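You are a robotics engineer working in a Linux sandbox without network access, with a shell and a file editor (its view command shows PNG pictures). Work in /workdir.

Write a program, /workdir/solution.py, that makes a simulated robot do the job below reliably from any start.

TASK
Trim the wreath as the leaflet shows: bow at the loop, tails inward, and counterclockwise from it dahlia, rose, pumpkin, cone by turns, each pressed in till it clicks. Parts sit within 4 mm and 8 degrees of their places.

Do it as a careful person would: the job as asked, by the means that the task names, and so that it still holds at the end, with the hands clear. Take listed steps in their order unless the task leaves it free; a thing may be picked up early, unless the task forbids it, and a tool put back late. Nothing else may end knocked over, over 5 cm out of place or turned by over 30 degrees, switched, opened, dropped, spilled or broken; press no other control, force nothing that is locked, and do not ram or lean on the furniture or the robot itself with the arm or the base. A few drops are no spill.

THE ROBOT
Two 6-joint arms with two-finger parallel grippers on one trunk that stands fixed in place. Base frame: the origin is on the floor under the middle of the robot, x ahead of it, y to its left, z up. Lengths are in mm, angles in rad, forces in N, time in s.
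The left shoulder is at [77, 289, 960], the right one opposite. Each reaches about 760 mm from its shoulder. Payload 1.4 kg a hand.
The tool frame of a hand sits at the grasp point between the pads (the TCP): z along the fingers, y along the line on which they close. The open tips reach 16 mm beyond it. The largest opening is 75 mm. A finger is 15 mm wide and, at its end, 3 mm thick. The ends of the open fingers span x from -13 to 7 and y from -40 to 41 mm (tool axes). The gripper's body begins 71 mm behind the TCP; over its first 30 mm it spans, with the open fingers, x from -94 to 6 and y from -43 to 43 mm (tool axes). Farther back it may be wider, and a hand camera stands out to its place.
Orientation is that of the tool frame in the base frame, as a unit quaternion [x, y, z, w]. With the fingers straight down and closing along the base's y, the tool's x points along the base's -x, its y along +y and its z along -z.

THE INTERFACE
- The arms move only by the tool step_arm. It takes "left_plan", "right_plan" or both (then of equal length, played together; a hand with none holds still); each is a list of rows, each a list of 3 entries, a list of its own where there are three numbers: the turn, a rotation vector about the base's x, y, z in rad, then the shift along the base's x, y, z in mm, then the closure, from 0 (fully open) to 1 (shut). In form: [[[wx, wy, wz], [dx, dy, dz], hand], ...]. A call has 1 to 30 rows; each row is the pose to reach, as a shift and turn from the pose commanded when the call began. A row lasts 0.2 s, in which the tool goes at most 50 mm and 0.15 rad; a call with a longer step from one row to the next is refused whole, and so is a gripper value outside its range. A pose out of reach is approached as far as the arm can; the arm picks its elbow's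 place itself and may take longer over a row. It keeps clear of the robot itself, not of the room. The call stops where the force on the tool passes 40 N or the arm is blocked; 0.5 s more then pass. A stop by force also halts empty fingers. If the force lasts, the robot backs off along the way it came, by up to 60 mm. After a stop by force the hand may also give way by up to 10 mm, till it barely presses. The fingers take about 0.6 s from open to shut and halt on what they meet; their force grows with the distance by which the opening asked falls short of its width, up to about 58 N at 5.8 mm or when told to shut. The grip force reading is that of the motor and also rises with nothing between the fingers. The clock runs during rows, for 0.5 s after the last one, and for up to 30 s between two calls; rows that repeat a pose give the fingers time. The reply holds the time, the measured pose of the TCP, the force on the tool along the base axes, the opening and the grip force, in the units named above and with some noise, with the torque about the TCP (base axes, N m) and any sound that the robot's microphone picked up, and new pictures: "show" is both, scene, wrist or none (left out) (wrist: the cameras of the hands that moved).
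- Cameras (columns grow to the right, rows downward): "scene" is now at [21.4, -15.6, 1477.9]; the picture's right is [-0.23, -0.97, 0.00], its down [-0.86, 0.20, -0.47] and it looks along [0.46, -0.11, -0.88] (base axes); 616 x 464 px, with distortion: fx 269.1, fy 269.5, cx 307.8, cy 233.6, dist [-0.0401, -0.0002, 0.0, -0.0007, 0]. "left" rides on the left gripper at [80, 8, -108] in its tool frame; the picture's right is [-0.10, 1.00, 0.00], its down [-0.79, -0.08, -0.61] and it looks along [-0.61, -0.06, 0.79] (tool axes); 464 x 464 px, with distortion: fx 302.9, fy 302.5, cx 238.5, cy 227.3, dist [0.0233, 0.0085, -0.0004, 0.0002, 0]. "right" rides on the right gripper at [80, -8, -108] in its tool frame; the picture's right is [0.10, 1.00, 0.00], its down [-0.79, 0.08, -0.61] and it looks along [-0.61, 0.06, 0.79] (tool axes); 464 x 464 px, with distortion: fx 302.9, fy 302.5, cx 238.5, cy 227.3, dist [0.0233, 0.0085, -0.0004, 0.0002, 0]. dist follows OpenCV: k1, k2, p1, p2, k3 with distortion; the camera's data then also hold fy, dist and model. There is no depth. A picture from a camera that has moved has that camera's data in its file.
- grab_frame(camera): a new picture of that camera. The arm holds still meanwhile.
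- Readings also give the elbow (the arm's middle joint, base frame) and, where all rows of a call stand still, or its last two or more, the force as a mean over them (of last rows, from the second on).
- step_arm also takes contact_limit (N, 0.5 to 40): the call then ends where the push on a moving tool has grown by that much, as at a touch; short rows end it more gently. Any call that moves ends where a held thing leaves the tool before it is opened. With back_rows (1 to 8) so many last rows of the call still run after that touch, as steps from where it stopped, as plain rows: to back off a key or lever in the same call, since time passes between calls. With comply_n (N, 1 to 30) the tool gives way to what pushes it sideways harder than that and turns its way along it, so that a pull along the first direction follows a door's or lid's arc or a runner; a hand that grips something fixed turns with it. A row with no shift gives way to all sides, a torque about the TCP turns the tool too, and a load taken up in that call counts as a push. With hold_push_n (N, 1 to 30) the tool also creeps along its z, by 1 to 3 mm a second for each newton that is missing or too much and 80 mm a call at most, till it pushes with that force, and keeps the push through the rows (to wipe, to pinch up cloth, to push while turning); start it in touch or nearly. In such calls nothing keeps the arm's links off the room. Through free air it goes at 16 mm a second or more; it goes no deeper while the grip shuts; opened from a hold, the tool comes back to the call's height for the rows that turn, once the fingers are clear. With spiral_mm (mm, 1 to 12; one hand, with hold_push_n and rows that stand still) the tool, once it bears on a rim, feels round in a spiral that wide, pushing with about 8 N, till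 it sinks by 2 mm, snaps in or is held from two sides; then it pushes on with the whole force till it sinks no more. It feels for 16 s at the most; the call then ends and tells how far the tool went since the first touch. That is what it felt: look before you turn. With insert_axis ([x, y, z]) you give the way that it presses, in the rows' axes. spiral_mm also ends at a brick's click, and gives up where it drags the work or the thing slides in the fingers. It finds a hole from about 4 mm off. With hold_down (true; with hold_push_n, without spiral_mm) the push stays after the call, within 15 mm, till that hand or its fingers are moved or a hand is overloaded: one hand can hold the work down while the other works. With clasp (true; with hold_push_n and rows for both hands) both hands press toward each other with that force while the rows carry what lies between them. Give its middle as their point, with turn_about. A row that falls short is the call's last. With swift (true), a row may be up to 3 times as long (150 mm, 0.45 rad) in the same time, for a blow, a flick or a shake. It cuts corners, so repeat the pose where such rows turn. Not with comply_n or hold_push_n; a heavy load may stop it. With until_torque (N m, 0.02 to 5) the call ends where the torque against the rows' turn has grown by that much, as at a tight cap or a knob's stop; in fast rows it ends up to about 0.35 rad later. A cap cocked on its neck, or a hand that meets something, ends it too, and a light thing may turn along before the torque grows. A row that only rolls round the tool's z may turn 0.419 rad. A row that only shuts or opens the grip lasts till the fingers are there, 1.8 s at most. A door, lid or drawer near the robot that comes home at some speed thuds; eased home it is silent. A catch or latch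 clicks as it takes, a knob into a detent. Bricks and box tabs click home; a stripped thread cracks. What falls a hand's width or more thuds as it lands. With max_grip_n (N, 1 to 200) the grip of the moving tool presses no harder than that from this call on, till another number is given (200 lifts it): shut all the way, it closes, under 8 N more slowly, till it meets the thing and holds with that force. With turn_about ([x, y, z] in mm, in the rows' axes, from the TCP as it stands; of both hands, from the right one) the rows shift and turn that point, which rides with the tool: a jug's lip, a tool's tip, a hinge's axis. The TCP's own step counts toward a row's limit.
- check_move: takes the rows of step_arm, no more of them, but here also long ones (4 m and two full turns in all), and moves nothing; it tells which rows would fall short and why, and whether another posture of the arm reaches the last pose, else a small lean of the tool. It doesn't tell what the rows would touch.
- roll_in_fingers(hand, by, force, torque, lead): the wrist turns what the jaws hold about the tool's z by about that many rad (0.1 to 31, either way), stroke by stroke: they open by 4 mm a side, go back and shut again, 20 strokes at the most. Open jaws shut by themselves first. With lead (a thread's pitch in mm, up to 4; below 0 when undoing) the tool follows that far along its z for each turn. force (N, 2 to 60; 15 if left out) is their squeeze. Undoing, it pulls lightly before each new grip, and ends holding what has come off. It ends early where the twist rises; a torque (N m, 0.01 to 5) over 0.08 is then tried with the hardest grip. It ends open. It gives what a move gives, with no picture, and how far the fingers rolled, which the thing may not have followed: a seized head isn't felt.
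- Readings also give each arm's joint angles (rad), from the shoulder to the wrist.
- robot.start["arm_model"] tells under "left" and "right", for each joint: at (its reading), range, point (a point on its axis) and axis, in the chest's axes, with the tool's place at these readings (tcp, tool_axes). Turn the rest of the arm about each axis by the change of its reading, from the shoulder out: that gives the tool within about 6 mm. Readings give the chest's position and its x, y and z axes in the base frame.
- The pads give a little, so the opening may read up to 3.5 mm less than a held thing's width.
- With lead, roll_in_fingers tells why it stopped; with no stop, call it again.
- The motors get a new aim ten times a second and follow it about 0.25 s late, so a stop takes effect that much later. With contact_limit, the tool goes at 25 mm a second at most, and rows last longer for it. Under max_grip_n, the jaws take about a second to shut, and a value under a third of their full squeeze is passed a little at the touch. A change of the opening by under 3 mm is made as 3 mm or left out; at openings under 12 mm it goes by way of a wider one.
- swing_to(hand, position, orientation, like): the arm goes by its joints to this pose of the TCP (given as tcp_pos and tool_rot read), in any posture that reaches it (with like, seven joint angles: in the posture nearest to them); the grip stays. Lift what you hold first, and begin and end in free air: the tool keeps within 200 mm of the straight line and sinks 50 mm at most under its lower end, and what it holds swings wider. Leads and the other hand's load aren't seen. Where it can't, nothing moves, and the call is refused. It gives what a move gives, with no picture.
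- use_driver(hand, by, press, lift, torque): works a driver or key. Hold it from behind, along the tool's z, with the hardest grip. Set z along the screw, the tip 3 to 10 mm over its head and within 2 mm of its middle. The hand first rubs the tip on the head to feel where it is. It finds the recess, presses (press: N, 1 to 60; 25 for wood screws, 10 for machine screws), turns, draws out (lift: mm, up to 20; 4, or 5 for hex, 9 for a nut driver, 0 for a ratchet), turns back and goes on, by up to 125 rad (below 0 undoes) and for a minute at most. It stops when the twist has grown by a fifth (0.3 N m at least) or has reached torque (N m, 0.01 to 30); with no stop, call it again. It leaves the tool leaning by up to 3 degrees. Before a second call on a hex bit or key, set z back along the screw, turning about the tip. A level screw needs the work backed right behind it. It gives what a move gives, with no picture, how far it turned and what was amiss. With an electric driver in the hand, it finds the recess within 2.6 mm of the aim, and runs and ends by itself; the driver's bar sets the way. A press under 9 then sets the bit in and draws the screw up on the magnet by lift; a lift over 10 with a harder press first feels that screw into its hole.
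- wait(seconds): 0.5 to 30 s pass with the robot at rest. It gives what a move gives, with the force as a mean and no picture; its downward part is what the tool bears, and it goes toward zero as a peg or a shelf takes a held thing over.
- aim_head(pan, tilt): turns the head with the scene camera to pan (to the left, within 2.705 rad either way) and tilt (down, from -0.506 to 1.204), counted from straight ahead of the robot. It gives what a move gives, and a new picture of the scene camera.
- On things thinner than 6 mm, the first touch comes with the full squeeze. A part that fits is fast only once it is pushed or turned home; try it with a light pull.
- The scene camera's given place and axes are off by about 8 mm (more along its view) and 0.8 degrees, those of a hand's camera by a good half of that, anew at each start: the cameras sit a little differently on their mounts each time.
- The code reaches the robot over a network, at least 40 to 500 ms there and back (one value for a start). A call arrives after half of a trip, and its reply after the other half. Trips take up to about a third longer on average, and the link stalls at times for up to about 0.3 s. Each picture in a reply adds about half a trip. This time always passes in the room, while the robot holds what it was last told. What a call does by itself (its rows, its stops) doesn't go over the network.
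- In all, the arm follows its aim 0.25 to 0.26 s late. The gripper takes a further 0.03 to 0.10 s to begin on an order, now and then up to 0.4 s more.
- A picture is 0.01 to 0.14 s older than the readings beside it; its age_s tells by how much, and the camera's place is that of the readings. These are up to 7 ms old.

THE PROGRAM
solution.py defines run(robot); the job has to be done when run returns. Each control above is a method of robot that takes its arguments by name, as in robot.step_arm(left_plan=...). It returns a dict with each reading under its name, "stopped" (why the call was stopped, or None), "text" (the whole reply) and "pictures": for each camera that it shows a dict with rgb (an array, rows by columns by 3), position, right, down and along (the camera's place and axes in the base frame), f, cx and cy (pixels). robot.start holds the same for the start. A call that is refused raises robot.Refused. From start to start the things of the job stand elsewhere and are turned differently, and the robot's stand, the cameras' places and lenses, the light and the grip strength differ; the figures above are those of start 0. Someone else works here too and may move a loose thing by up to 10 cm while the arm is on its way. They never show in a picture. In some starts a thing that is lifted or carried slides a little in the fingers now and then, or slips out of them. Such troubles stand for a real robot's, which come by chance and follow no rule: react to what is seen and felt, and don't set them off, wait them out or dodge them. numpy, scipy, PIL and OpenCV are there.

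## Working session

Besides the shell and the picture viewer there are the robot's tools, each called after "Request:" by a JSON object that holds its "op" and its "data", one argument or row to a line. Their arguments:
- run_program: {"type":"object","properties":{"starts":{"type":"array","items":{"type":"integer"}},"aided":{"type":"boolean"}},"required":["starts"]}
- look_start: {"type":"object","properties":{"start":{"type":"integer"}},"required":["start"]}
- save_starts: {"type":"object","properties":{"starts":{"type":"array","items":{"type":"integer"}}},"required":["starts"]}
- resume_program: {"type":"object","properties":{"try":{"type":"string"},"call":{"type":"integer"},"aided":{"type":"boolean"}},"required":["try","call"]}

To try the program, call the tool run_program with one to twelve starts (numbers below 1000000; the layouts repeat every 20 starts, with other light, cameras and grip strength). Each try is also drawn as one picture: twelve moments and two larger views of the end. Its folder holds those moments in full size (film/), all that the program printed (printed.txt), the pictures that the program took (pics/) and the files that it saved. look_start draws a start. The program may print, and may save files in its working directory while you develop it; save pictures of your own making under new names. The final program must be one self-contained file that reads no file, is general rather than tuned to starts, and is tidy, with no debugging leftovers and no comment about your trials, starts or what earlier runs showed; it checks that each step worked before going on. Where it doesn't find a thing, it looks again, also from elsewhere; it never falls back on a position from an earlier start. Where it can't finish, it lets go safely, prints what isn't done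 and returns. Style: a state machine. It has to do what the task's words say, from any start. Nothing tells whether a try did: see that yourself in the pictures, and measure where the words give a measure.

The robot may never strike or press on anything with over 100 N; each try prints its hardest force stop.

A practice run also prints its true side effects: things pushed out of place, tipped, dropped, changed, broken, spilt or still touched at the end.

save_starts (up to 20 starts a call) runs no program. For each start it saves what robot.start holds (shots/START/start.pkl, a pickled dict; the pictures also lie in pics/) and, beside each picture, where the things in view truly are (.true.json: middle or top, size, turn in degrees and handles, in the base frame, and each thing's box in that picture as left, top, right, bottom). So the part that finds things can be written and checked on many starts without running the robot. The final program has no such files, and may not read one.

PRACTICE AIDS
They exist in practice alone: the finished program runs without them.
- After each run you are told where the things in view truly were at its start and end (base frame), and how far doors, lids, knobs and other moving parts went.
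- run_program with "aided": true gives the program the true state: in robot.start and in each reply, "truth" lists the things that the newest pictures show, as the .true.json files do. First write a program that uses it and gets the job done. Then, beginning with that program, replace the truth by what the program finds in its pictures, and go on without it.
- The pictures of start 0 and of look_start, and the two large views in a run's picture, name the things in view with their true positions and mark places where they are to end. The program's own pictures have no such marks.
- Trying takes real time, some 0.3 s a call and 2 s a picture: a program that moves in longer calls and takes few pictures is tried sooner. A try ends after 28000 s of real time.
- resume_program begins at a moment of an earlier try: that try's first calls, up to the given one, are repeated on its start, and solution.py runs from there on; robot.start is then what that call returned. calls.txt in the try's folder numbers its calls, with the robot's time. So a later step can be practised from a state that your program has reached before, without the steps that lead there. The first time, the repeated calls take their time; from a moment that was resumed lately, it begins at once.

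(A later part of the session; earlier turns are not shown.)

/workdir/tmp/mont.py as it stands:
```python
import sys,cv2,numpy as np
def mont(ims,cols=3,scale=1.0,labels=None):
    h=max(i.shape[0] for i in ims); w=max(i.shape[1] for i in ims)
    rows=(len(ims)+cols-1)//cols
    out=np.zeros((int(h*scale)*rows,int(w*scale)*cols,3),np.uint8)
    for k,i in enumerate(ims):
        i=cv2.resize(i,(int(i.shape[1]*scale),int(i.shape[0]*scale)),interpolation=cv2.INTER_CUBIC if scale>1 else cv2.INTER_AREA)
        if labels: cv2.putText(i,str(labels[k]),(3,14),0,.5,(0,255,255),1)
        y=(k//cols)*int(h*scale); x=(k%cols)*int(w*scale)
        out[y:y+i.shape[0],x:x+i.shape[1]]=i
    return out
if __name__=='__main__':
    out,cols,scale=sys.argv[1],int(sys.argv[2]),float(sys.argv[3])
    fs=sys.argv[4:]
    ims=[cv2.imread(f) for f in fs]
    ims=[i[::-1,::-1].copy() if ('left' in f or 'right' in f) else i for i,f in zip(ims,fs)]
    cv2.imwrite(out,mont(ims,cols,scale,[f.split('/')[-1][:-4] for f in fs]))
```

```bash
cd /workdir; cat src/j_sight.py src/f_room.py
```

```text
# ---------------------------------------------------------------- seeing parts

def soft(value, width):
    return np.clip(0.5 + value / width, 0, 1)


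def crinkle(light, plain, sigma):
    """How much the brightness varies on a small scale, among the plain pixels alone."""
    def mean(image, width):
        return blur(image * plain, width) / (blur(plain, width) + 1e-3)
    return mean(np.abs(mean(light, sigma / 3) - mean(light, sigma)), sigma)


def colour_maps(image):
    """How surely each pixel has each of the parts' colours; one half where the dark hands may hide it."""
    red, green, blue = np.moveaxis(blur(image, 0.7), 2, 0)
    total = red + green + blue + 0.06
    hue = (green - blue) / np.maximum(red - blue, 0.02)
    strength = (red - blue) / (red + 0.02)
    chroma = (np.maximum.reduce([red, green, blue]) - np.minimum.reduce([red, green, blue])) / total
    warm = np.minimum(soft(hue - 0.16, 0.1), soft(0.6 - hue, 0.1))
    grey = np.minimum(soft(0.07 - chroma, 0.04), soft(green - 0.3, 0.1))
    petals = crinkle(np.log(image.mean(2) + 0.02), cv2.erode(np.float32(grey > 0.5), disc(1)), 3.0)
    maps = {"green": soft((green - np.maximum(red, blue)) / total - 0.025, 0.04),
            "red": soft((red - green - 3 * np.maximum(green - blue, 0)) / total - 0.07, 0.08),
            "orange": np.minimum.reduce([warm, soft(strength - 0.54, 0.12), soft(red - 0.4, 0.1)]),
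            "brown": np.minimum.reduce([warm, soft(strength - 0.2, 0.12), soft(0.44 - red, 0.16)]),
            "pale": grey * (0.2 + 0.8 * soft(petals - 0.024, 0.02))}
    for name in ("brown", "pale"):
        maps[name] = cv2.morphologyEx(maps[name], cv2.MORPH_CLOSE, disc(2))
    hidden = 0.5 * np.minimum(soft(0.06 - chroma, 0.03), soft(0.36 - green, 0.12))
    return {name: np.maximum(sure, hidden).astype(np.float32) for name, sure in maps.items()}


def hand_mask(view, tool, opening):
    """Where a hand at this pose covers the picture."""
    finger = np.array([(x, opening / 2 + y, z) for z, low, high, thick in FINGER_SECTIONS
                       for x in (low, high) for y in (0, thick)])
    palm = np.array(list(itertools.product([-94.0, 8.0], [-43.0, 43.0], [-88.0, -60.0])))
    mask = np.zeros(view.rgb.shape[:2], np.uint8)
    for corners in (finger, finger * [1, -1, 1], palm):
        cv2.fillConvexPoly(mask, cv2.convexHull(view.project(tool.place(corners)).astype(np.int32)), 1)
    return cv2.dilate(mask, disc(3)) > 0


class Sight:
    """A view's colours, with the camera's pose in the frame in which a part is sought and how far off that may be."""

    def __init__(self, view, white, hands=(), frame=None, doubt=0.5):
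        self.view, self.doubt = view, doubt
        self.camera = view.pose if frame is None else frame.inverse() @ view.pose
        self.image = view.rgb.astype(np.float32) / np.float32(white)
        self.maps = colour_maps(self.image)
        for tool, opening in hands:
            covered = hand_mask(view, tool, opening)
            self.maps["brown"][covered] = self.maps["pale"][covered] = 0.5

    def project(self, points):
        return self.view.pixels((points - self.camera.pos) @ self.camera.rot)

    def scale(self, point):
        """Pixels for a millimetre at this point."""
        return self.view.focal[0] / max(norm(point - self.camera.pos), 30.0)


def outline(part, sight):
    """Points on the visible edges of a part's pieces, with their normals in the picture and their pieces."""
    pieces, scale = part.kind.pieces, sight.scale(part.middle)
    corners = [part.pose.place(piece.corners) for piece in pieces]
    corners = [c[cv2.convexHull(sight.project(c).astype(np.float32), returnPoints=False)[:, 0]] for c in corners]
    hulls = [sight.project(c) for c in corners]
    sides = [unit(np.roll(hull, -1, 0) - hull) @ [[0, -1], [1, 0]] for hull in hulls]
    found = []
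    for i, piece in enumerate(pieces):
        loop = np.vstack([corners[i], corners[i][:1]])
        run = np.r_[0, np.cumsum(norm(np.diff(sight.project(loop), axis=0)))]
        marks = np.arange(0, run[-1], scale * (0.8 + piece.rough))
        points = np.stack([np.interp(marks, run, column) for column in loop.T], 1)
        normals = sides[i][np.searchsorted(run, marks, "right") - 1]
        beside = sight.project(points) + 1.2 * scale * normals
        sightline = points[:, None] + unit(sight.camera.pos - points)[:, None] * np.arange(3.0, 60, 3)[:, None]
        shown = part.distance(sightline).min(1) > -1.3
        for j, other in enumerate(pieces):
            if j != i and other.colour == piece.colour:
                shown &= ((beside[:, None] - hulls[j]) * sides[j]).sum(-1).max(1) > 0
        found.append((points[shown], normals[shown], np.full(shown.sum(), i)))
    return [np.concatenate(column) for column in zip(*found)]


def find_edges(part, sight, reach):
    """For a part's outline: how far out each true edge lies (in mm) and how clear it is."""
    points, normals, index = outline(part, sight)
    offsets, clear = np.zeros(len(points)), np.zeros(len(points))
    for i, piece in enumerate(part.kind.pieces):
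        mine = index == i
        if not mine.any():
            continue
        start, outwards = sight.project(points[mine])[:, None], normals[mine][:, None] * sight.scale(part.middle)
        side = int(4 * (2.6 + piece.rough / 2))
        count = int(4 * (reach + 0.5 + 1.5 * piece.rough)) + side
        steps = np.arange(-count, count + 1) / 4
        profiles = sample(sight.maps[piece.colour], start + outwards * steps[:, None], 0.5)
        kernel = np.sin(np.pi * np.arange(-side, side + 1) / side)
        change = np.lib.stride_tricks.sliding_window_view(profiles, len(kernel), 1) @ (-2 * kernel / np.abs(kernel).sum())
        best = (change - 0.15 * np.abs(steps[side:-side] / steps[-side])).argmax(1)
        found = steps[side + best]
        clear[mine] = soft(change[np.arange(len(best)), best] - 0.58, 0.16) * (best > 0) * (best < change.shape[1] - 1)
        if piece.rough < 1:
            colours = sample(sight.image, start + outwards * (found[:, None] + np.linspace(-2.4, 2.4, 17))[..., None])
            inner, outer = colours[:, :3].mean(1, keepdims=True), colours[:, -3:].mean(1, keepdims=True)
            contrast = ((inner - outer) ** 2).sum(-1)
            shares = np.clip(((colours[:, 3:-3] - outer) * (inner - outer)).sum(-1) / (contrast + 1e-6), 0, 1)
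            found = found + (contrast[:, 0] > 0.02) * 0.3 * (shares - 0.5).sum(1)
        offsets[mine] = found
    return points, normals, index, offsets, clear


def likeness(part, sight, floor=-np.inf):
    """The area of a part's picture that has the due colours, less the area that hasn't: of its head and its stem."""
    labels = np.zeros(sight.image.shape[:2], np.uint8)
    pieces = part.kind.pieces
    for piece in pieces if part.pose.local(sight.camera.pos)[2] > 23 else pieces[::-1]:
        corners = np.maximum(part.pose.place(piece.corners), [-np.inf, -np.inf, floor])
        hull = cv2.convexHull(np.int32(8 * sight.project(corners)))
        cv2.fillConvexPoly(labels, hull, 2 if piece.colour == "green" else 1, shift=3)
    return np.array([(2 * sight.maps[colour][labels == label] - 1).sum() for label, colour
                     in ((1, part.kind.colour), (2, "green"))]) / sight.scale(part.middle) ** 2


@dataclass
class Fit:
    """A part fitted to pictures: the covariance of its turn and shift, and how much of its head and stem was seen."""
    part: Part
    cover: np.ndarray
    head: float
    stem: float

    @property
    def tilt_doubt(self):
        across = self.part.pose.rot[:, :2 if self.part.kind.round else 3]
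        return np.sqrt(np.linalg.eigvalsh(across.T @ self.cover[:3, :3] @ across)[-1])

    @property
    def place_doubt(self):
        return np.sqrt(np.linalg.eigvalsh(self.cover[3:, 3:])[-1])


def spread(angle, shift):
    return np.diag(np.r_[np.broadcast_to(angle, 3), np.broadcast_to(shift, 3)] ** 2)


def fit_part(guess, cover, sights, reaches=(5.0, 4.0, 3.0, 2.0, 1.5, 1.0, 1.0)):
    """Moves a part from a guess, which may be off by this covariance, till its edges lie on those in the pictures."""
    size = 6 + 3 * len(sights)
    prior = np.diag(np.r_[np.zeros(6), np.repeat([sight.doubt ** -2 for sight in sights], 3)])
    prior[:6, :6] = np.linalg.inv(cover)
    roughs = np.array([piece.rough for piece in guess.kind.pieces])
    state, part = np.zeros(size), guess
    for reach in reaches:
        normal, pull, seen = prior.copy(), -prior @ state, []
        for n, sight in enumerate(sights):
            own = slice(6 + 3 * n, 9 + 3 * n)
            moved = part.nudged(np.r_[np.zeros(3), state[own]])
            points, normals, index, offsets, clear = find_edges(moved, sight, reach)
            shifts = sight.project(points[:, None] + np.eye(3)) - sight.project(points)[:, None]
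            outwards = (shifts * normals[:, None]).sum(-1) / sight.scale(part.middle)
            slopes = np.zeros((len(points), size))
            slopes[:, :3], slopes[:, 3:6], slopes[:, own] = np.cross(points - moved.middle, outwards), outwards, outwards
            noise = np.hypot(roughs[index], 0.5 / sight.scale(part.middle))
            agree = clear / (1 + (offsets / (1.5 * noise + 0.5 * (reach - 1))) ** 2)
            weight = agree / (2 * noise + 0.5 * (reach - 1)) ** 2
            normal += slopes.T @ (slopes * weight[:, None])
            pull += slopes.T @ (offsets * weight)
            seen.append((agree, index))
        step = np.linalg.solve(normal, pull)
        state, part = state + step, part.nudged(step[:6])
    agree, index = (np.concatenate(column) for column in zip(*seen))
    head = index >= len(roughs) - len(guess.kind.head)
    return Fit(part, np.linalg.inv(normal)[:6, :6], agree[head].sum() / max(head.sum(), 1), agree[index < 2].sum())


def seen_in_hand(held, sight):
    """Where the hand's own camera sees the tip and the middle of a held part, in millimetres across its view."""
    part = fit_part(held, spread(0.06, 4.0), [sight]).part
    return sight.project([part.pose.pos, part.middle]) / sight.scale(held.middle)


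def postures(kind):
    """Axes in which a part may lie."""
    if kind.round:
        share, yaw = np.linspace(1, -1, 260), 2.4 * np.arange(260)
        return axis_turn(2, yaw) @ axis_turn(1, np.arccos(share))
    yaw, pitch, roll = grid_of(rad(np.arange(0, 360, 12)), rad([-26, -8, 8, 30]), rad([-32, -12, 0, 12, 32, 180]))
    return axis_turn(2, yaw) @ axis_turn(1, pitch) @ axis_turn(0, roll)


def probes(kind):
    """Points about a part's middle that are to show its colour (positive weight), not to show it, or to be green."""
    points = np.random.default_rng(1).uniform(kind.corners.min(0) - 12, kind.corners.max(0) + 12, (4000, 3))
    depth = kind.distance(points)
    inside = points[(depth < (-2 if kind.round else 0.5)) & (points[:, 2] > 24)][:36]
    outside = points[(depth > 5) & (depth < 9) & (points[:, 2] > 20)][:24]
    stem = np.outer([2.0, 7.0, 12.0, 17.0, 20.0], UP)
    return [(0, 1.0, inside), (0, -0.6, outside), (1, 0.5 if kind.round else 0.1, stem)]


def seek_part(kind, sights, centre, reach, sockets=None, expected=None):
    """The best fit of a part whose middle is within a reach of the centre, however it lies, and its likeness.

    With sockets, the holes that it may stand in, it is sought on the table and is upright in case of doubt.
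    An expected part, too, wins in case of doubt.
    """
    cell, rim = 3.0, 21
    count = np.ceil(np.broadcast_to(reach, 3) / cell).astype(int)
    cells = centre + cell * np.stack(np.meshgrid(*[np.arange(-n - rim, n + rim + 1) for n in count], indexing="ij"), -1)
    votes = np.ones((2,) + cells.shape[:3], np.float32)
    for sight in sights:
        head, green = (blur(sight.maps[name], 1.2 * sight.scale(centre)) for name in (kind.colour, "green"))
        both = np.dstack([head, np.maximum(np.minimum(1.4 * green, 1), 0.4 * head)])
        votes = np.minimum(votes, np.moveaxis(sample(both, sight.project(cells), 0.5), -1, 0))
    rots, cells = postures(kind), cells[rim:-rim, rim:-rim, rim:-rim]
    scores = np.zeros((len(rots), *cells.shape[:3]), np.float32)
    for layer, weight, points in probes(kind):
        shifts = rim + np.round((points - kind.waist * UP) @ np.swapaxes(rots, 1, 2) / cell).astype(int).clip(-rim, rim)
        windows = np.lib.stride_tricks.sliding_window_view(votes[layer] * np.float32(weight / len(points)), cells.shape[:3])
        for shift in np.swapaxes(shifts, 0, 1):
            scores += windows[tuple(shift.T)]
    if sockets is not None:
        above = cells[0, 0, :, 2] + ((kind.corners - kind.waist * UP) @ rots[:, 2].T).min(0)[:, None] - TABLE_Z
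        scores -= (0.03 * np.maximum(-3 - above, 0) + 0.004 * np.maximum(above - 7, 0))[:, None, None]
    flat = scores.reshape(len(rots), -1)
    best, places, found = flat.max(1), cells.reshape(-1, 3)[flat.argmax(1)], []

    def worth(part, floor=-np.inf):
        return np.mean([likeness(part, sight, floor) for sight in sights], 0) @ [1.0, 2.0]

    def consider(guess, cover, floor=-np.inf, favour=1.0):
        fit = fit_part(guess, cover, sights)
        if favour == 1 and sockets is not None and kind.round and angle_between(fit.part.axis, UP) < rad(35):
            return
        score = worth(fit.part, floor)
        found.append((score + (favour - 1) * abs(score) + 4 * fit.stem, fit))

    if expected is not None:
        consider(expected, spread(0.15, 4.0), favour=1.05)
    if sockets is not None and kind.round:
        nearest = sockets[norm(sockets - places[0]).argmin()]
        if norm((nearest - places[0])[:2]) < 10:
            consider(Part(kind, Pose(nearest - RACK_DEPTH * UP, rots[0])), spread(0.004, [1.5, 1.5, 0.5]), BOARD_Z, 1.2)
        else:
            consider(Part(kind, Pose(lift(places[0, :2], TABLE_Z), rots[0])), spread(0.004, [6.0, 6.0, 0.7]), favour=1.15)
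    guesses = []
    for attempt in range(4 if kind.round else 40):
        i = best.argmax()
        guesses.append(Part(kind, Pose(places[i] - kind.waist * rots[i, :, 2], rots[i])))
        alike = angle_between(rots[..., 2], rots[i, :, 2]) < 0.4
        best[alike & (kind.round | (angle_between(rots[..., 0], rots[i, :, 0]) < 0.4))] = -np.inf
    for guess in guesses[:2] + sorted(guesses[2:], key=worth)[-4:]:
        consider(guess, spread(0.25, 6.0))
    score, fit = max(found, key=lambda pair: pair[0])
    return fit, score
# ---------------------------------------------------------------- the table, from the head's picture

CELL = 2.0
GRID_X, GRID_Y = np.arange(120.0, 1000.0, CELL), np.arange(-760.0, 760.0, CELL)
GRID = np.stack(np.meshgrid(GRID_X, GRID_Y, indexing="ij"), -1)
BLOCK_HALF = np.array([28.0, 28.0, 13.0])
LEAFLET_WIDTH, LEAFLET_RISE = 420.0, np.array([148.0, 0.0, 265.0])


def lift(xy, z):
    xy = np.asarray(xy, float)
    return np.concatenate([xy, np.full(xy.shape[:-1] + (1,), z)], -1)


def from_above(view, image, z):
    return sample(image, view.project(lift(GRID, z)))


def at_grid(plan, xy):
    return sample(plan, (xy[..., ::-1] - [GRID_Y[0], GRID_X[0]]) / CELL)


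def peak(plan):
    index = np.unravel_index(plan.argmax(), plan.shape)
    return GRID[index], plan[index]


def box_distance(local, half):
    beyond = np.abs(local) - half
    return norm(np.maximum(beyond, 0)) + np.minimum(beyond.max(-1), 0)


def in_plan(where, xy):
    """Points of the table's plane in the axes of a thing at (x, y, yaw)."""
    return (xy - where[:2]) @ axis_turn(2, where[2])[:2, :2]


def stencil_fit(plan, outline, size):
    """For every cell, how well a shape there is filled and has an empty border."""
    distance = outline(square_grid(size, CELL))
    body, border = distance < -3, (distance > 5) & (distance < 17)
    return cv2.filter2D(plan.astype(np.float32), -1, body / body.sum() - border / border.sum(),
                        borderType=cv2.BORDER_CONSTANT)


def square_grid(half, step):
    steps = np.arange(-half, half + step / 2, step)
    return np.stack(np.meshgrid(steps, steps, indexing="ij"), -1)


def fit_dots(dots, sort, centre, yaws):
    """The board of this sort, near a centre, whose holes cover most dark dots."""
    shifts = centre + square_grid(12.0, 1.5).reshape(-1, 2)
    patterns = sort.PATTERN @ np.swapaxes(axis_turn(2, yaws)[:, :2, :2], 1, 2)
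    scores = at_grid(dots, shifts[:, None, None] + patterns).mean(-1)
    shift, yaw = np.unravel_index(scores.argmax(), scores.shape)
    return sort(np.r_[shifts[shift], yaws[yaw]])


def traced(board, where, before, after):
    """The place in a later picture of a board that stood there in an earlier one."""
    def patch(view, xy):
        return sample(blur(np.log(np.float32(view.rgb) + 10), 0.8), view.project(lift(where[:2] + xy, BOARD_Z)))
    near, shifts = square_grid(200.0, 4.0), square_grid(120.0, 4.0)
    scene, best = patch(after, square_grid(320.0, 4.0)), (np.inf, where)
    for yaw in rad(np.arange(-40.0, 40.1, 2.0)):
        mask = np.float32(board.outline(near @ axis_turn(2, where[2] + yaw)[:2, :2]) < 10)
        misfit = cv2.matchTemplate(scene, patch(before, near @ axis_turn(2, yaw)[:2, :2]), cv2.TM_SQDIFF, mask=mask)
        if misfit.min() / mask.sum() < best[0]:
            best = (misfit.min() / mask.sum(), where + np.r_[shifts.reshape(-1, 2)[misfit.argmin()], yaw])
    return best[1]


def find_leaflet(view, ring):
    """The middle of the leaflet's foot and its yaw, from the four edges of the slanted sheet."""
    light = np.log(blur(view.rgb.astype(np.float32).mean(2), 0.7) + 5)
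    along, across = np.linspace(0.03, 0.97, 16)[:, None], np.array([0.0, LEAFLET_WIDTH, 0.0])
    edges = [((along - 0.5) * across, -unit(LEAFLET_RISE)), ((along - 0.5) * across + LEAFLET_RISE, unit(LEAFLET_RISE)),
             (along * LEAFLET_RISE + across / 2, unit(across)), (along * LEAFLET_RISE - across / 2, -unit(across))]
    feet = ring.where[:2] + np.array(list(itertools.product(np.arange(170.0, 380, 5), np.arange(-220.0, 220, 5))))
    best = (-np.inf, None)
    for yaw in rad(np.arange(-22.0, 22.1, 2)):
        sheets = Pose(lift(feet, TABLE_Z), axis_turn(2, yaw))
        steps = [sample(light, view.project(sheets.place(points - 5 * out)))
                 - sample(light, view.project(sheets.place(points + 5 * out))) for points, out in edges]
        scores = np.clip(np.concatenate(steps, 1), -0.2, 0.2).mean(1)
        if scores.max() > best[0]:
            best = (scores.max(), np.r_[feet[scores.argmax()], yaw])
    return best[1]


def strongest_step(profile, places, allowed):
    change = np.convolve(profile, np.r_[np.ones(6), -np.ones(6)], "same")
    return places[np.where(allowed, change, -np.inf).argmax()]


@dataclass
class Room:
    """The fixed things; block and leaflet are (x, y, yaw), wall is a y and front an x."""
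    ring: Ring
    racks: list
    block: np.ndarray
    leaflet: np.ndarray
    wall: float
    front: float

    @property
    def boards(self):
        return [self.ring, *self.racks]

    @property
    def left(self):
        """How far to the left the job's things may lie."""
        return max([rack.where[1] for rack in self.racks] + [self.ring.where[1] + 260]) + 215


def find_room(view):
    """Finds the ring, the racks and the table's bounds; None if no ring is in the picture."""
    top = from_above(view, view.rgb, BOARD_Z).astype(np.float32) + 1
    middle = (np.abs(GRID[..., 0] - 560) < 240) & (np.abs(GRID[..., 1]) < 400)
    plain = top.max(2) < 1.3 * top.min(2)
    top /= np.median(top[middle & plain], 0) if (middle & plain).any() else top.mean()
    red, green, blue = np.moveaxis(top, 2, 0)
    centre, fit = peak(stencil_fit(blue < 0.8 * np.maximum(red, green), Ring.outline, 186))
    if fit < 0.6:
        return None
    dots = np.clip(1 - red / cv2.morphologyEx(red, cv2.MORPH_CLOSE, disc(4)), 0, 0.5)
    wood = (blue < 0.75 * red) & (green > 0.66 * red) & (green < 0.92 * red) & (red > 0.55)
    dots = blur(dots * (blur(wood.astype(np.float32), 2.0) > 0.45), 0.8)
    ring = fit_dots(dots, Ring, centre, rad(np.arange(-180.0, 180)))
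    wood &= norm(GRID - ring.where[:2]) > RING_OUTER + 8
    racks = []
    for side in HANDS.values():
        fits = stencil_fit(wood, Rack.outline, 166)
        centre, fit = peak(fits * (np.abs(side * (GRID[..., 1] - ring.where[1]) - 300) < 140))
        if fit > 0.45:
            racks.append(fit_dots(dots, Rack, centre, rad(np.arange(-8.0, 8.1))))
            wood &= Rack.outline(in_plan(racks[-1].where, GRID)) > 14
    right = min([rack.where[1] - RACK_HALF[1] for rack in racks] + [ring.where[1] - RING_OUTER])
    low = np.log(from_above(view, view.rgb, TABLE_Z).astype(np.float32) + 1)
    beside = low[np.abs(GRID_X - ring.where[0] - 100) < 220]
    warmth = np.percentile(beside[..., 0] - beside[..., 2], 20, 0)
    wall = strongest_step(warmth, GRID_Y, np.abs(GRID_Y - right + 190) < 110)
    before = low[:, np.abs(GRID_Y - ring.where[1]) < 330]
    front = strongest_step(np.median(before[..., 2], 1), GRID_X,
                           (GRID_X > GRID_X[8]) & (GRID_X < ring.where[0] - RING_OUTER - 5))
    wood &= (GRID[..., 0] > front + 15) & (GRID[..., 1] > wall) & (GRID[..., 1] < right)
    block, _ = peak(stencil_fit(wood, lambda xy: box_distance(xy, BLOCK_HALF[:2]), 46))
    return Room(ring, racks, np.r_[block, 0.0], find_leaflet(view, ring), wall, front)
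```

```bash
cd /workdir; cat dev/tail.py dev/S.py dev/build.py dev/sum.py; python3 dev/sum.py 021 | cut -c1-200 | head -120
```

```text
import resource,sys,pickle,os,time,traceback,io
np.set_printoptions(precision=1,suppress=True,linewidth=200)
class Logged:
    def __init__(s,robot):
        s.robot=robot;s.start=robot.start;s.Refused=robot.Refused;s.n=0;s.f=open('dev.txt','w');s.p=open('log.pk','wb');s.keep('start',{},robot.start);s.clock=0;s.truth=robot.start.get('truth')
    def keep(s,name,k,r):
        r=dict(r);r['pictures']={c:{**p,'rgb':cv2.imencode('.png',np.ascontiguousarray(p['rgb']))[1]} for c,p in (r.get('pictures') or {}).items()}
        pickle.dump((name,k,r),s.p);s.p.flush()
    def say(s,*a): print(*a,file=s.f,flush=True)
    def __getattr__(s,name):
        def f(**k):
            r=getattr(s.robot,name)(**k);s.n+=1;s.keep(name,k,r);s.clock=r.get('clock',s.clock);s.truth=r.get('truth',s.truth)
            extra=[l for l in r['text'].split('\n') if l and not l.startswith(('left_','right_','chest','head','clock','stops so','right joints','left joints'))]
            h=None if name!='step_arm' else 'left' if 'left_plan' in k else 'right'
            if h: s.say('   #%d'%(s.n+OFFSET),h[0],{a:b for a,b in k.items() if 'plan' not in a} or '',len(k[h+'_plan']),np.array(k[h+'_plan'][-1][1]),'->',np.array(r[h+'_tcp_pos']),'F',np.array(r[h+'_wrist_force']),'w',r[h+'_width'],r[h+'_grasp_force'],'t',r.get('clock'),extra or '')
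            else: s.say('   #%d'%(s.n+OFFSET),name,k)
            return r
        return f
def note(*a): LOG.say(*[('%.2f'%x if isinstance(x,float) else x) for x in a])
def checkpoint(job,state):
    if os.path.exists('/workdir/STOP') or os.path.exists('STOP'): raise KeyboardInterrupt
    note('==',state.__name__,'#%d'%(LOG.n+OFFSET),'t',LOG.clock,'cpu %.0f'%time.process_time(),'mb',resource.getrusage(0).ru_maxrss>>10,time.strftime('%H:%M:%S'))
    if state.__name__ in KEEP:
        robot,job.body.robot=job.body.robot,None;job.body.reading.pop('pictures',None)
        class P(pickle.Pickler):
            def persistent_id(s,o): return o.name if isinstance(o,Kind) else 'class '+o.__name__ if isinstance(o,type) and globals().get(o.__name__) is o and o.__module__==Job.__module__ else None
        P(open('state%d.pk'%(LOG.n+OFFSET),'wb')).dump((job,state.__name__));job.body.robot=robot
def restore(path):
    class U(pickle.Unpickler):
        def persistent_load(s,i): return globals()[i[6:]] if i.startswith('class ') else next(k for k in KINDS if k.name==i)
    return U(open(path,'rb')).load()
KEEP=('choose','examine','pick','inspect','hand_over','insert','press_home')
RESUME=None;OFFSET=0;EXPERIMENT=None
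def run(robot):
    global LOG,OFFSET
    LOG=Logged(robot)
    try:
        if RESUME:
            OFFSET=RESUME[1];job,state=restore('/workdir/runs/%s/state%d.pk'%RESUME[:2]);job.body.robot=LOG
            fresh=Job.__new__(Job);fresh.body=job.body
            if len(RESUME)>2: state=RESUME[2]
            if 'upgrade' in globals(): upgrade(job)
        else: job,state=Job(LOG),'survey'
        if EXPERIMENT: EXPERIMENT(job)
        else: job.run(getattr(job,state))
    except KeyboardInterrupt: print('dev stop')
    except Exception:
        LOG.say(traceback.format_exc());print('CRASH',traceback.format_exc()[-600:])
def _pickler(f):
    class P(pickle.Pickler):
        def persistent_id(s,o): return o.name if isinstance(o,Kind) else 'class '+o.__name__ if isinstance(o,type) and globals().get(o.__name__) is o and o.__module__==Job.__module__ else None
    return P(f)
_look,_sight,_seek=Body.look,Sight.__init__,seek_part
def _look2(s,hand):
    v=_look(s,hand);v.call=LOG.n;return v
def _sight2(s,view,*a,**k):
    _sight(s,view,*a,**k);s.args=(view,a,k)
def overlay(part,sights,size=200,span=62):
    ims=[]
    for s in sights:
        c=s.project(part.middle-6*part.axis);k=size/(2*span*s.scale(part.middle)/1.2);sg=1 if s.view.camera=='scene' else -1
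        M=np.array([[sg*k,0,size/2-sg*k*c[0]],[0,sg*k,size/2-sg*k*c[1]]])
        im=cv2.warpAffine((255*np.clip(s.image[...,::-1]/1.3,0,1)**.7).astype(np.uint8),M,(size,size),flags=cv2.INTER_CUBIC)
        try:
            for p in s.project(outline(part,s)[0])@M[:,:2].T+M[:,2]: cv2.circle(im,(int(p[0]*8),int(p[1]*8)),5,(255,255,0),-1,cv2.LINE_AA,3)
        except Exception: pass
        ims.append(im)
    return np.hstack(ims)
def truth_near(kind,point):
    T=[t for t in LOG.truth or [] if kind.name in t['name']]
    t=min(T,key=lambda t:norm(np.array(t['centre'])-point),default=None)
    return t and (t['centre'],t['tilt'],t['yaw'])
def seek_part(kind,sights,*a,**k):
    fit,score=_seek(kind,sights,*a,**k)
    if isinstance(LOG,Logged):
        import copy
        os.makedirs('fits',exist_ok=True);name='fits/%04d_%d'%(LOG.n+OFFSET,len([f for f in os.listdir('fits') if f.startswith('%04d'%(LOG.n+OFFSET)) and f.endswith('pk')]));S=[]
        for s in sights: v=copy.copy(s.args[0]);v.rgb=None;S.append((v,*s.args[1:]))
        _pickler(open(name+'.pk','wb')).dump((kind,S,a,k,fit,score,LOG.truth));cv2.imwrite(name+'.png',overlay(fit.part,sights))
    return fit,score
Body.look,Sight.__init__=_look2,_sight2
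import sys,glob,pickle,time,os
sys.path.insert(0,'/workdir/tmp')
for _f in sorted(glob.glob('/workdir/src/*.py'))+['/workdir/dev/tail.py']: exec(compile(open(_f).read(),_f,'exec'))
np.set_printoptions(precision=2,suppress=True,linewidth=170)
from mont import mont
class _Q:
    n=0;clock=0;truth=None
    def say(s,*a): print(*a)
LOG=_Q()
def read_pose(r,h): return Pose(np.array(r[h+'_tcp_pos'],float),Rotation.from_quat(r[h+'_tool_rot']).as_matrix())
def models_of(start): return {h:ArmModel(h,read_pose(start,h).inverse()@given_pose(start['pictures'][h])) for h in HANDS}
def true_ring(start):
    t=[t for t in start['truth'] if 'ring' in t['name']][0];a=rad(t['yaw']+90)
    return Ring(np.array([t['centre'][0]-21*np.cos(a),t['centre'][1]-21*np.sin(a),a]))
def read_log(run,want=None):
    "list of (name,args,reply); pictures decoded for the calls in want (all if None). Index = call number less the resume offset"
    L=[];f=open('/workdir/runs/%s/log.pk'%run,'rb')
    while True:
        try: n,k,r=pickle.load(f)
        except Exception: return L
        if want is None or len(L) in want:
            for p in r['pictures'].values(): p['rgb']=cv2.imdecode(p['rgb'],1)
        else: r['pictures']={}
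        L.append((n,k,r))
def offset_of(run):
    import re;m=re.search(r"^RESUME=\('[^']*', (\d+)",open('/workdir/runs/%s/solution.py'%run).read(),re.M);return int(m.group(1)) if m else 0
def state_of(run,call=None):
    cs=sorted(int(f.split('state')[-1][:-3]) for f in glob.glob('/workdir/runs/%s/state*.pk'%run))
    c=cs[0] if call is None else max(x for x in cs if x<=call)
    return restore('/workdir/runs/%s/state%d.pk'%(run,c))[0]
def log_views(L,models):
    play={h:0. for h in HANDS};prev=L[0][2];out=[]
    for i,(n,k,r) in enumerate(L):
        r={**prev,'pictures':{},**r}
        for h in HANDS:
            dq=inverse(h,read_pose(r,h))[0]-inverse(h,read_pose(prev,h))[0];play[h]=np.clip(play[h]+dq,-ArmModel.BASE_PLAY,ArmModel.BASE_PLAY)
        prev=r
        for c,p in r.get('pictures',{}).items():
            if n=='grab_frame' and c!=k['camera']:continue
            v=View(c,p);v.call=i;v.r=r;v.qs={h:inverse(h,read_pose(r,h))-np.eye(6)[0]*play[h] for h in HANDS}
            if c in HANDS:
                v.q=inverse(c,v.pose@models[c].given_mount.inverse());v.q[0]-=play[c];v.opening=r[c+'_width']
            out.append(v)
    return out
def repose(v,models):
    if v.camera in HANDS: m=models[v.camera];v.tool=m.tool(v.q);v.pose=v.tool@m.mount()
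def up(v): return (v.rgb[::-1,::-1,::-1] if v.camera!='scene' else v.rgb[...,::-1]).copy()
def true_things(L):
    T=[]
    for n,k,r in L:
        for t in r.get('truth') or []:
            if ('pick' in t['name'] or 'bow' in t['name']) and not any(u['name']==t['name'] and norm(np.array(u['centre'])-t['centre'])<10 for u in T): T.append(t)
    return T
_logs={}
def load_fit(path):
    kind,S,a,k,fit,score,truth=restore(path);run=path.split('runs/')[1].split('/')[0]
    if run not in _logs:
        _logs.clear();f=open('/workdir/runs/%s/log.pk'%run,'rb');_logs[run]=[]
        try:
            while True: _logs[run].append(pickle.load(f)[2]['pictures'])
        except Exception: pass
    sights=[]
    for v,aa,kk in S: v.rgb=cv2.imdecode(_logs[run][v.call][v.camera]['rgb'],1);sights.append(Sight(v,*aa,**kk))
    return kind,sights,a,k,fit,score,truth
def tiles(ims,labels,width=1800,out='/workdir/tmp/m.png'):
    rows=[[]];w=0
    for im,l in zip(ims,labels):
        im=im.copy();cv2.putText(im,l,(2,12),0,.42,(0,255,255),1,cv2.LINE_AA);im[:,-2:]=255;im[-1:]=255
        if w+im.shape[1]>width: rows.append([]);w=0
        rows[-1].append(im);w+=im.shape[1]
    rows=[np.hstack(r) for r in rows];W=max(r.shape[1] for r in rows)
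    cv2.imwrite(out,np.vstack([np.pad(r,((0,0),(0,W-r.shape[1]),(0,0))) for r in rows]))
exec(open('/workdir/dev/up16.py').read(),globals());upgrade16=upgrade;del upgrade
"""build.py final | dev [RUN CALL [STATE]] [file.py ...]"""
import glob,sys,re
s='\n\n'.join(open(f).read() for f in sorted(glob.glob('/workdir/src/*.py')))
a=sys.argv[1:]
if a[0]=='final': s=''.join(l for l in s.splitlines(True) if not l.rstrip().endswith('#dev'))
else:
    s+='\n\n'+open('/workdir/dev/tail.py').read()
    r=[x for x in a[1:] if not x.endswith('.py')]
    if r: s+='\nRESUME=%r\n'%((r[0],int(r[1]),*r[2:]),)
    for x in a[1:]:
        if x.endswith('.py'): s+='\n\n'+open(x).read()
compile(s,'solution','exec');open('/workdir/solution.py','w').write(s)
"sum.py RUNPREFIX [-v]: one line per cycle"
import sys,glob,re
for d in sorted(sum([glob.glob('/workdir/runs/%s*'%a) for a in sys.argv[1:] if a[0]!='-'],[])):
    try: T=open(d+'/dev.txt').read().split('\n')
    except Exception: continue
    out=[];cur='';last='';done=0;odd=False;pk=[]
    def flush():
        global cur,odd
        if cur and (odd or '-v' in sys.argv): out.append(cur)
        cur='';odd=False
    for l in T:
        w=l.replace('[',' ').replace(']',' ').split()
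        if not w: continue
        if w[0]=='==':
            last=l
            if w[1]=='choose': flush();cur=w[2];np_=0
            if w[1] in('search','lay_down'): cur+=' '+w[1].upper()+w[2];odd=True
        elif w[0]=='EXAMINE':
            m=re.search(r'true \(\[(.*?)\], (\S+),',l);cur+=' %s %s(%.0f,%.0f) t%.0f/%s s%.0f'%(w[1],w[2][0],float(w[3]),float(w[4]),float(w[7]),m and m.group(2),float(w[9]))
        elif w[0]=='GRASP': cur+=' G%s%s'%(w[1][0],w[3]);odd|=float(w[3])>3
        elif w[0]=='last': cur+='/%.0f'%float(w[2])
        elif w[0]=='INSPECT': cur+=' I(%.0f,%.0f)'%(float(w[w.index('stem')+1]),float(w[w.index('doubt')+1]))
        elif w[0]=='PASS': cur+=' PASS%s'%w[3];np_+=1;odd|=np_>1
        elif w[0]=='SEAT': cur+=' h%s c%s'%(w[1],w[3])
        elif w[0]=='holes' and 'slid' in w: cur+=' sl%.1f'%float(w[-1])+('' if 'True' in w else ' unseen')
        elif w[0]=='PRESS': f=w[1]
        elif w[0] in('DONE','SET','SILENT'):
            cur+=' %s'%w[0]+(' p'+w[3] if len(w)>3 else '')+' F'+f;done+=w[0]=='DONE';odd|=w[0]!='DONE'
            if len(w)>3: pk.append(int(w[3]));odd|=int(w[3])>5
        elif w[0]=='TAMP': cur+=' TAMP'
        elif w[0] in('SETBACK','BOARD','TURN'): cur+=' <%s %s>'%(l[:70].replace('SETBACK ',''),last.split()[2]);odd=True
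        elif w[0]=='Traceback': cur+=' TRACEBACK';odd=True
        elif w[0][0]=='#' and re.search(r't [\d.]+ \[',l):
            e=re.search(r't [\d.]+ (\[.*)',l).group(1).strip()
            if e!="['heard: snap']": cur+=' {%s %s}'%(w[0],e[2:-2][:90]);odd=True
    flush()
    print(d.split('/')[-1],'done',done,'pecks',''.join(str(min(p,9)) for p in pk),'|',last[3:])
    for o in out: print('  ',o)
021_start1 done 17 pecks 13113111111115111 | choose #1309 t 2585.80 cpu 323 mb 618 09:09:24
   #158 dahlia r(601,-285) t0/0 s443 Gr0.57/698 I(84,1) h1 c0.70 sl0.4 {#196 stopped in row 3 (right hand): the arm was blocked; the commanded pose is now the measured} SET p1 F16.25 dahlia r(575,104)
   #296 rose l(658,358) t74/66 s-522 <no rose is where one seemed to be  #298>
   #303 rose l(663,316) t64/66 s1575 Gl1.78/-12 <the rose is no longer there  #310>
   #481 pumpkin r(686,-237) t60/57 s1618 Gr1.89/1092 I(54,1) h7 c0.12 sl2.2 <the pumpkin has slid in the fingers  #502> I(67,1) h7 c0.30 sl0.4 DONE p1 F21.00
   #567 cone r(722,-364) t83/96 s2300 Gr2.68/1639 I(38,3) I(115,1) h12 c1.65 sl1.3 <the cone didn't find its hole  #589> I(55,2) h12 c1.95 sl0.7 <the cone didn't find its hole  #641> I(62,1) h12 c2.13
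   #1018 cone r(263,-233) t95/96 s2435 Gr1.32/1389 {#1028 right hand out of reach, approached as far as the arm can: row 3 (row 3: the arm would mee} {#1029 right hand out of reach, approached as far 
   #1099 cone l(258,356) t94/95 s2276 Gl1.23/1148 I(111,1) PASS1.38 I(65,1) PASS0.20 I(73,1) h4 c0.10 sl0.6 DONE p1 F16.70
   #1206 bow r(384,-362) t2/None s3723 Gr2.22/3538 I(56,1) PASS2.99 I(93,0) PASS1.58 I(68,0) h0 c0.78 sl0.6 SET p1 F18.55 bow r(576,31) t11/None s2362 <no bow is where one seemed to be  #1276>
021_start10 done 16 pecks 1112112112111621 | choose #885 t 1984.30 cpu 288 mb 593 08:49:38
   #305 rose l(318,377) t0/0 s1555 Gl0.62/909 I(92,1) h14 c0.67 sl0.1 {#340 heard: snap', 'stopped in row 3 (left hand): the arm was blocked; the commanded pose is no} DONE p1 F17.61
   #558 cone r(553,-380) t83/0 s2037 Grinf <the cone is out of reach  #564>
   #565 cone l(407,390) t85/84 s2685 Gl1.18/1248 I(97,1) PASS1.41 I(57,1) PASS0.24 I(80,1) h4 c0.14 sl0.2 DONE p6 F14.74
   #696 cone r(553,-380) t84/0 s2050 Grinf <the cone is out of reach  #702>
   #703 cone r(553,-380) t84/0 s2055 Grinf <the cone is out of reach  #709>
   #710 cone r(553,-380) t84/0 s2065 Grinf <the cone is out of reach  #717>
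   #718 cone r(553,-380) t84/0 s2032 Grinf <the cone is out of reach  #724>
   #725 cone r(553,-380) t84/0 s2053 Grinf <the cone is out of reach  #731>
   #732 cone r(553,-380) t83/0 s2019 Grinf <the cone is out of reach  #738>
   #739 cone r(553,-380) t84/0 s2051 Grinf <the cone is out of reach  #745>
   #746 cone r(553,-379) t84/0 s2031 Grinf <the cone is out of reach  #752>
   #753 cone r(553,-380) t84/0 s2067 Grinf <the cone is out of reach  #760>
   #761 cone r(553,-380) t84/0 s2076 Grinf <the cone is out of reach  #767>
   #768 cone r(553,-380) t84/0 s2062 Grinf <the cone is out of reach  #774>
   #775 cone r(553,-380) t84/0 s2002 Grinf <the cone is out of reach  #781>
   #782 cone r(553,-380) t84/0 s2035 Grinf <the cone is out of reach  #788>
   #789 cone r(553,-380) t83/0 s1988 Grinf <the cone is out of reach  #795>
   #796 bow r(682,-291) t3/None s3870 Gr2.94/1343 I(41,0) PASS2.56 I(42,0) PASS1.18 I(74,0) h0 c0.67 sl0.6 SET p1 F21.00 bow r(612,-26) t0/None s3759 TAMP DONE F14.93
021_start13 done 16 pecks 211112111241211111 | choose #1069 t 2116.00 cpu 293 mb 588 08:56:13
   #43 <the right hand didn't get through  #44>
   #157 dahlia r(700,-314) t0/0 s920 Gr1.34/884 I(80,1) h1 c1.14 sl0.1 SET p1 F21.00 dahlia r(635,38) t0/0 s614 TAMP DONE F15.80
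   #318 rose l(840,113) t70/0 s859 <no rose is where one seemed to be  #320>
   #331 rose l(886,138) t48/0 s499 <no rose is where one seemed to be  #333>
   #344 rose l(754,262) t0/0 s1685 Gl0.97/683 I(83,1) h14 c0.63 sl0.6 {#379 stopped in row 3 (left hand): the arm was blocked; the commanded pose is now the measured } SET p1 F14.02 rose l(554,-145) t
   #486 pumpkin r(577,-214) t59/59 s1189 Gr1.63/1189 I(51,2) PASS1.24 <the hands met  #504> I(53,2) PASS1.37 <the hands met  #523> I(56,1) PASS1.05 I(50,1) h3 c0.17 sl0.4 DONE p2 F21.00
   #687 cone r(379,-268) t0/0 s1856 Gr0.05/1805 I(59,1) h12 c0.02 sl5.8 <the cone has slid in the fingers  #709> I(59,1) h12 c0.01 sl0.9 DONE p2 F17.00
   #903 bow r(546,-486) t25/None s1875 Gr3.52/744 I(65,1) PASS2.21 <the hands met  #921> I(69,1) PASS2.49 I(63,0) h0 c0.88 sl0.5 SET p1 F17.00 bow l(636,-27) t25/None s4345 Gr3.02/4614 I(58,0) h0 c1.1
021_start14 done 16 pecks 1113111281811113 | choose #1221 t 2483.40 cpu 531 mb 615 09:06:20
   #152 dahlia l(633,406) t0/0 s886 Gl0.33/523 I(87,1) h5 c0.82 sl0.5 SET p3 F16.49 dahlia l(366,203) t0/0 s595 TAMP DONE F21.00
   #352 pumpkin r(439,-156) t0/0 s1704 Gr0.20/1597 I(74,1) h11 c0.07 sl0.7 DONE p8 F21.00
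   #422 pumpkin r(429,-415) t59/57 s1581 Grinf <the pumpkin is out of reach  #432>
   #433 pumpkin l(211,289) t58/57 s1186 Gl1.36/1093 {#443 left hand out of reach, approached as far as the arm can: row 3 (row 3: the arm would meet} {#444 left hand out of reach, approached as far as
   #499 pumpkin r(429,-416) t59/57 s1579 Grinf <the pumpkin is out of reach  #509>
   #510 pumpkin l(211,289) t58/57 s1192 Gl1.62/1057 I(45,1) PASS0.22 <the right hand didn't get through  #528> I(44,1) PASS0.19 <the right hand didn't get through  #539> I(45,1) PASS0.23 <the right ha
   #567 pumpkin l(424,82) t58/57 s1825 Gl0.69/1080 I(68,1) h7 c0.50 sl0.1 DONE p8 F17.00
   #624 pumpkin r(429,-416) t58/57 s1586 Grinf <the pumpkin is out of reach  #634>
   #635 pumpkin r(429,-416) t58/57 s1587 Grinf <the pumpkin is out of reach  #645>
   #646 pumpkin r(429,-416) t58/57 s1602 Grinf <the pumpkin is out of reach  #656>
   #657 pumpkin r(429,-415) t59/57 s1566 Grinf <the pumpkin is out of reach  #667>
   #668 pumpkin r(429,-415) t59/57 s1594 Grinf <the pumpkin is out of reach  #678>
   #679 pumpkin r(429,-416) t59/57 s1594 Grinf <the pumpkin is out of reach  #689>
   #690 pumpkin r(429,-416) t59/57 s1581 Grinf <the pumpkin is out of reach  #700>
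   #701 pumpkin r(429,-415) t60/57 s1569 Grinf <the pumpkin is out of reach  #711>
   #712 pumpkin r(429,-416) t59/57 s1570 Grinf <the pumpkin is out of reach  #722>
   #723 pumpkin r(429,-416) t58/57 s1606 Grinf <the pumpkin is out of reach  #733>
   #734 pumpkin r(429,-416) t57/57 s1598 Grinf <the pumpkin is out of reach  #744>
   #745 cone r(345,-292) t96/0 s2265 Gr1.31/671 I(89,1) PASS1.42 <the left hand didn't get through  #763> I(94,1) PASS1.42 <the left hand didn't get through  #774> I(92,1) PASS1.45 <the left hand didn
   #875 cone l(420,84) t82/0 s2384 Gl1.09/1243 I(85,1) PASS1.34 <the right hand didn't get through  #893> I(110,1) PASS1.42 <the right hand didn't get through  #904> I(110,1) PASS1.40 <the right hand 
   #964 cone l(429,72) t90/0 s2474 Gl1.11/1122 I(104,1) PASS1.35 I(30,2) I(43,2) PASS0.05 I(73,1) h16 c0.03 sl0.3 DONE p1 F11.85
   #1033 bow r(325,-384) t25/None s2431 Gr2.56/2839 I(46,1) PASS2.43 I(79,0) PASS1.08 I(65,0) h0 c1.12 sl0.4 <the right hand didn't get through  #1085> {#1093 right hand out of reach, approached as fa
   #1135 bow l(403,77) t34/None s3667 Gl1.01/2674 I(59,0) h0 c0.35 sl0.5 unseen <the ring's holes aren't where they were  #1157> I(49,0) h0 c0.31 sl0.8 unseen <the ring's holes aren't where they were 
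   #1221 <BOARD MOVED [6.7 7.4 0. ] #1221>
021_start3 done 17 pecks 91111111112111212 | choose #1056 t 2219.60 cpu 329 mb 621 09:00:29
   #41 dahlia r(255,-386) t0/0 s822 Gr0.25/687 I(74,1) h13 c0.16 sl1.1 DONE p10 F13.00
   #179 dahlia r(575,-218) t61/59 s957 Gr1.44/488 I(71,1) PASS1.56 I(29,3) I(73,2) PASS0.48 I(83,1) h1 c0.45 sl0.2 {#247 heard: snap', 'stopped in row 3 (right hand): the arm was blocked; the commande
   #287 rose l(430,424) t0/0 s1384 Gl0.11/962 <the fingers missed the rose  #293>
   #337 rose l(199,355) t0/159 s-233 <no rose is where one seemed to be  #339>
   #381 rose l(696,36) t95/0 s428 <no rose is where one seemed to be  #383>
   #392 rose l(368,386) t155/159 s411 Gl1.82/-179 <the rose is no longer there  #398>
   #402 rose l(368,386) t156/159 s481 Gl2.16/-657 <the rose is no longer there  #409>
   #413 rose l(367,386) t156/159 s446 Gl2.44/-165 <the rose is no longer there  #420>
   #472 pumpkin r(534,-448) t59/57 s1780 Gr1.91/1334 I(54,1) PASS1.53 I(47,1) PASS0.31 I(88,1) h11 c0.12 sl0.8 DONE p1 F21.00
   #539 pumpkin l(213,265) t136/136 s2101 Gl2.52/1024 {#549 left hand out of reach, approached as far as the arm can: row 5 (row 5: the arm would meet} {#550 left hand out of reach, approached as far 
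   #610 pumpkin r(609,-273) t66/66 s2002 Gr1.26/1474 I(96,1) PASS0.92 <the fingers missed the pumpkin  #627> I(102,1) PASS1.55 I(31,1) PASS0.24 I(84,1) h15 c0.23 sl0.2 DONE p2 F17.43
   #878 cone l(216,318) t93/96 s1624 Gl1.42/728 I(74,1) h8 c0.35 sl1.1 <the cone didn't find its hole  #897> I(77,1) h8 c0.61 sl0.6 DONE p1 F21.00
   #972 bow r(373,-412) t25/None s2850 Gr2.28/2579 I(83,1) PASS1.70 I(75,1) h0 c1.24 sl1.1 SET p2 F21.00 bow l(532,24) t6/None s2726 <no bow is where one seemed to be  #1024>
021_start8 done 17 pecks 11141113212111211 | choose #1294 t 2560.20 cpu 317 mb 597 09:07:33
   #117 dahlia r(486,-443) t59/58 s906 Gr1.92/295 I(85,1) h1 c0.93 sl0.5 SET p1 F17.00 dahlia r(590,15) t0/0 s639 TAMP DONE F17.37
   #167 dahlia l(570,291) t69/60 s1019 Gl1.65/388 I(77,1) PASS1.42 I(28,2) PASS0.40 I(75,1) h5 c0.34 sl0.9 DONE p4 F17.00
   #358 rose l(401,161) t0/0 s1224 Gl0.54/845 I(68,1) h14 c0.48 sl0.3 {#401 stopped in row 3 (left hand): the arm was blocked; the commanded pose is now the measured } SET p3 F15.45 rose l(514,-173) t
   #469 pumpkin r(402,-310) t0/0 s1939 Gr0.20/1543 I(64,1) h11 c0.10 sl2.1 <the pumpkin has slid in the fingers  #490> I(67,1) h11 c0.14 sl1.9 DONE p1 F21.00
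   #621 cone r(638,-448) t83/95 s1810 Gr1.42/1809 I(58,2) h16 c2.20 sl1.0 <the cone didn't find its hole  #639> I(57,2) h16 c2.23 sl0.4 <the cone didn't find its hole  #697> I(46,3) I(108,1) h16 c2.30
   #888 cone l(697,234) t95/95 s2012 Gl1.28/1830 I(61,2) PASS1.46 I(75,1) PASS0.14 I(70,1) h4 c0.01 sl0.7 DONE p1 F13.00
   #996 cone r(472,-96) t82/0 s2456 Gr1.40/1245 I(102,1) PASS1.31 I(59,2) PASS0.27 I(72,1) h12 c0.08 sl0.8 DONE p2 F17.00
   #1073 cone r(366,-484) t96/95 s2316 Gr1.63/68 I(101,1) PASS1.41 I(48,1) PASS0.11 I(63,1) h16 c0.03 sl0.5 DONE p1 F16.72
   #1142 bow r(458,-525) t25/None s1645 Gr4.53/2131 {#1155 stopped in row 7 (right hand): the force on the tool passed its limit at 48 N (the reading} {#1156 stopped in row 7 (right hand): the arm was
   #1161 bow r(482,-536) t24/None s2697 Gr5.97/2291 <the way to the bow is blocked  #1168>
   #1176 bow r(493,-536) t24/None s2741 Gr6.70/1928 I(34,1) PASS1.23 {#1205 stopped in row 1 (left hand): the held thing left the tool; the commanded pose is now the } <the bow has slipped out of the 
   #1207 {#1209 heard: thud} bow l(525,293) t32/None s2466 Gl2.58/1517 I(81,1) PASS2.58 I(47,0) PASS1.24 I(59,0) h0 c0.92 sl0.5 SET p1 F16.72 bow l(596,-62) t1/None s3901 TAMP DONE F13.97
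```

```bash
cd /workdir; awk '/== examine #344/,/== choose #4[4-9]/' runs/021_start13/dev.txt | cut -c1-230 | sed -n '30,140p'
```

```text
(no output)
```

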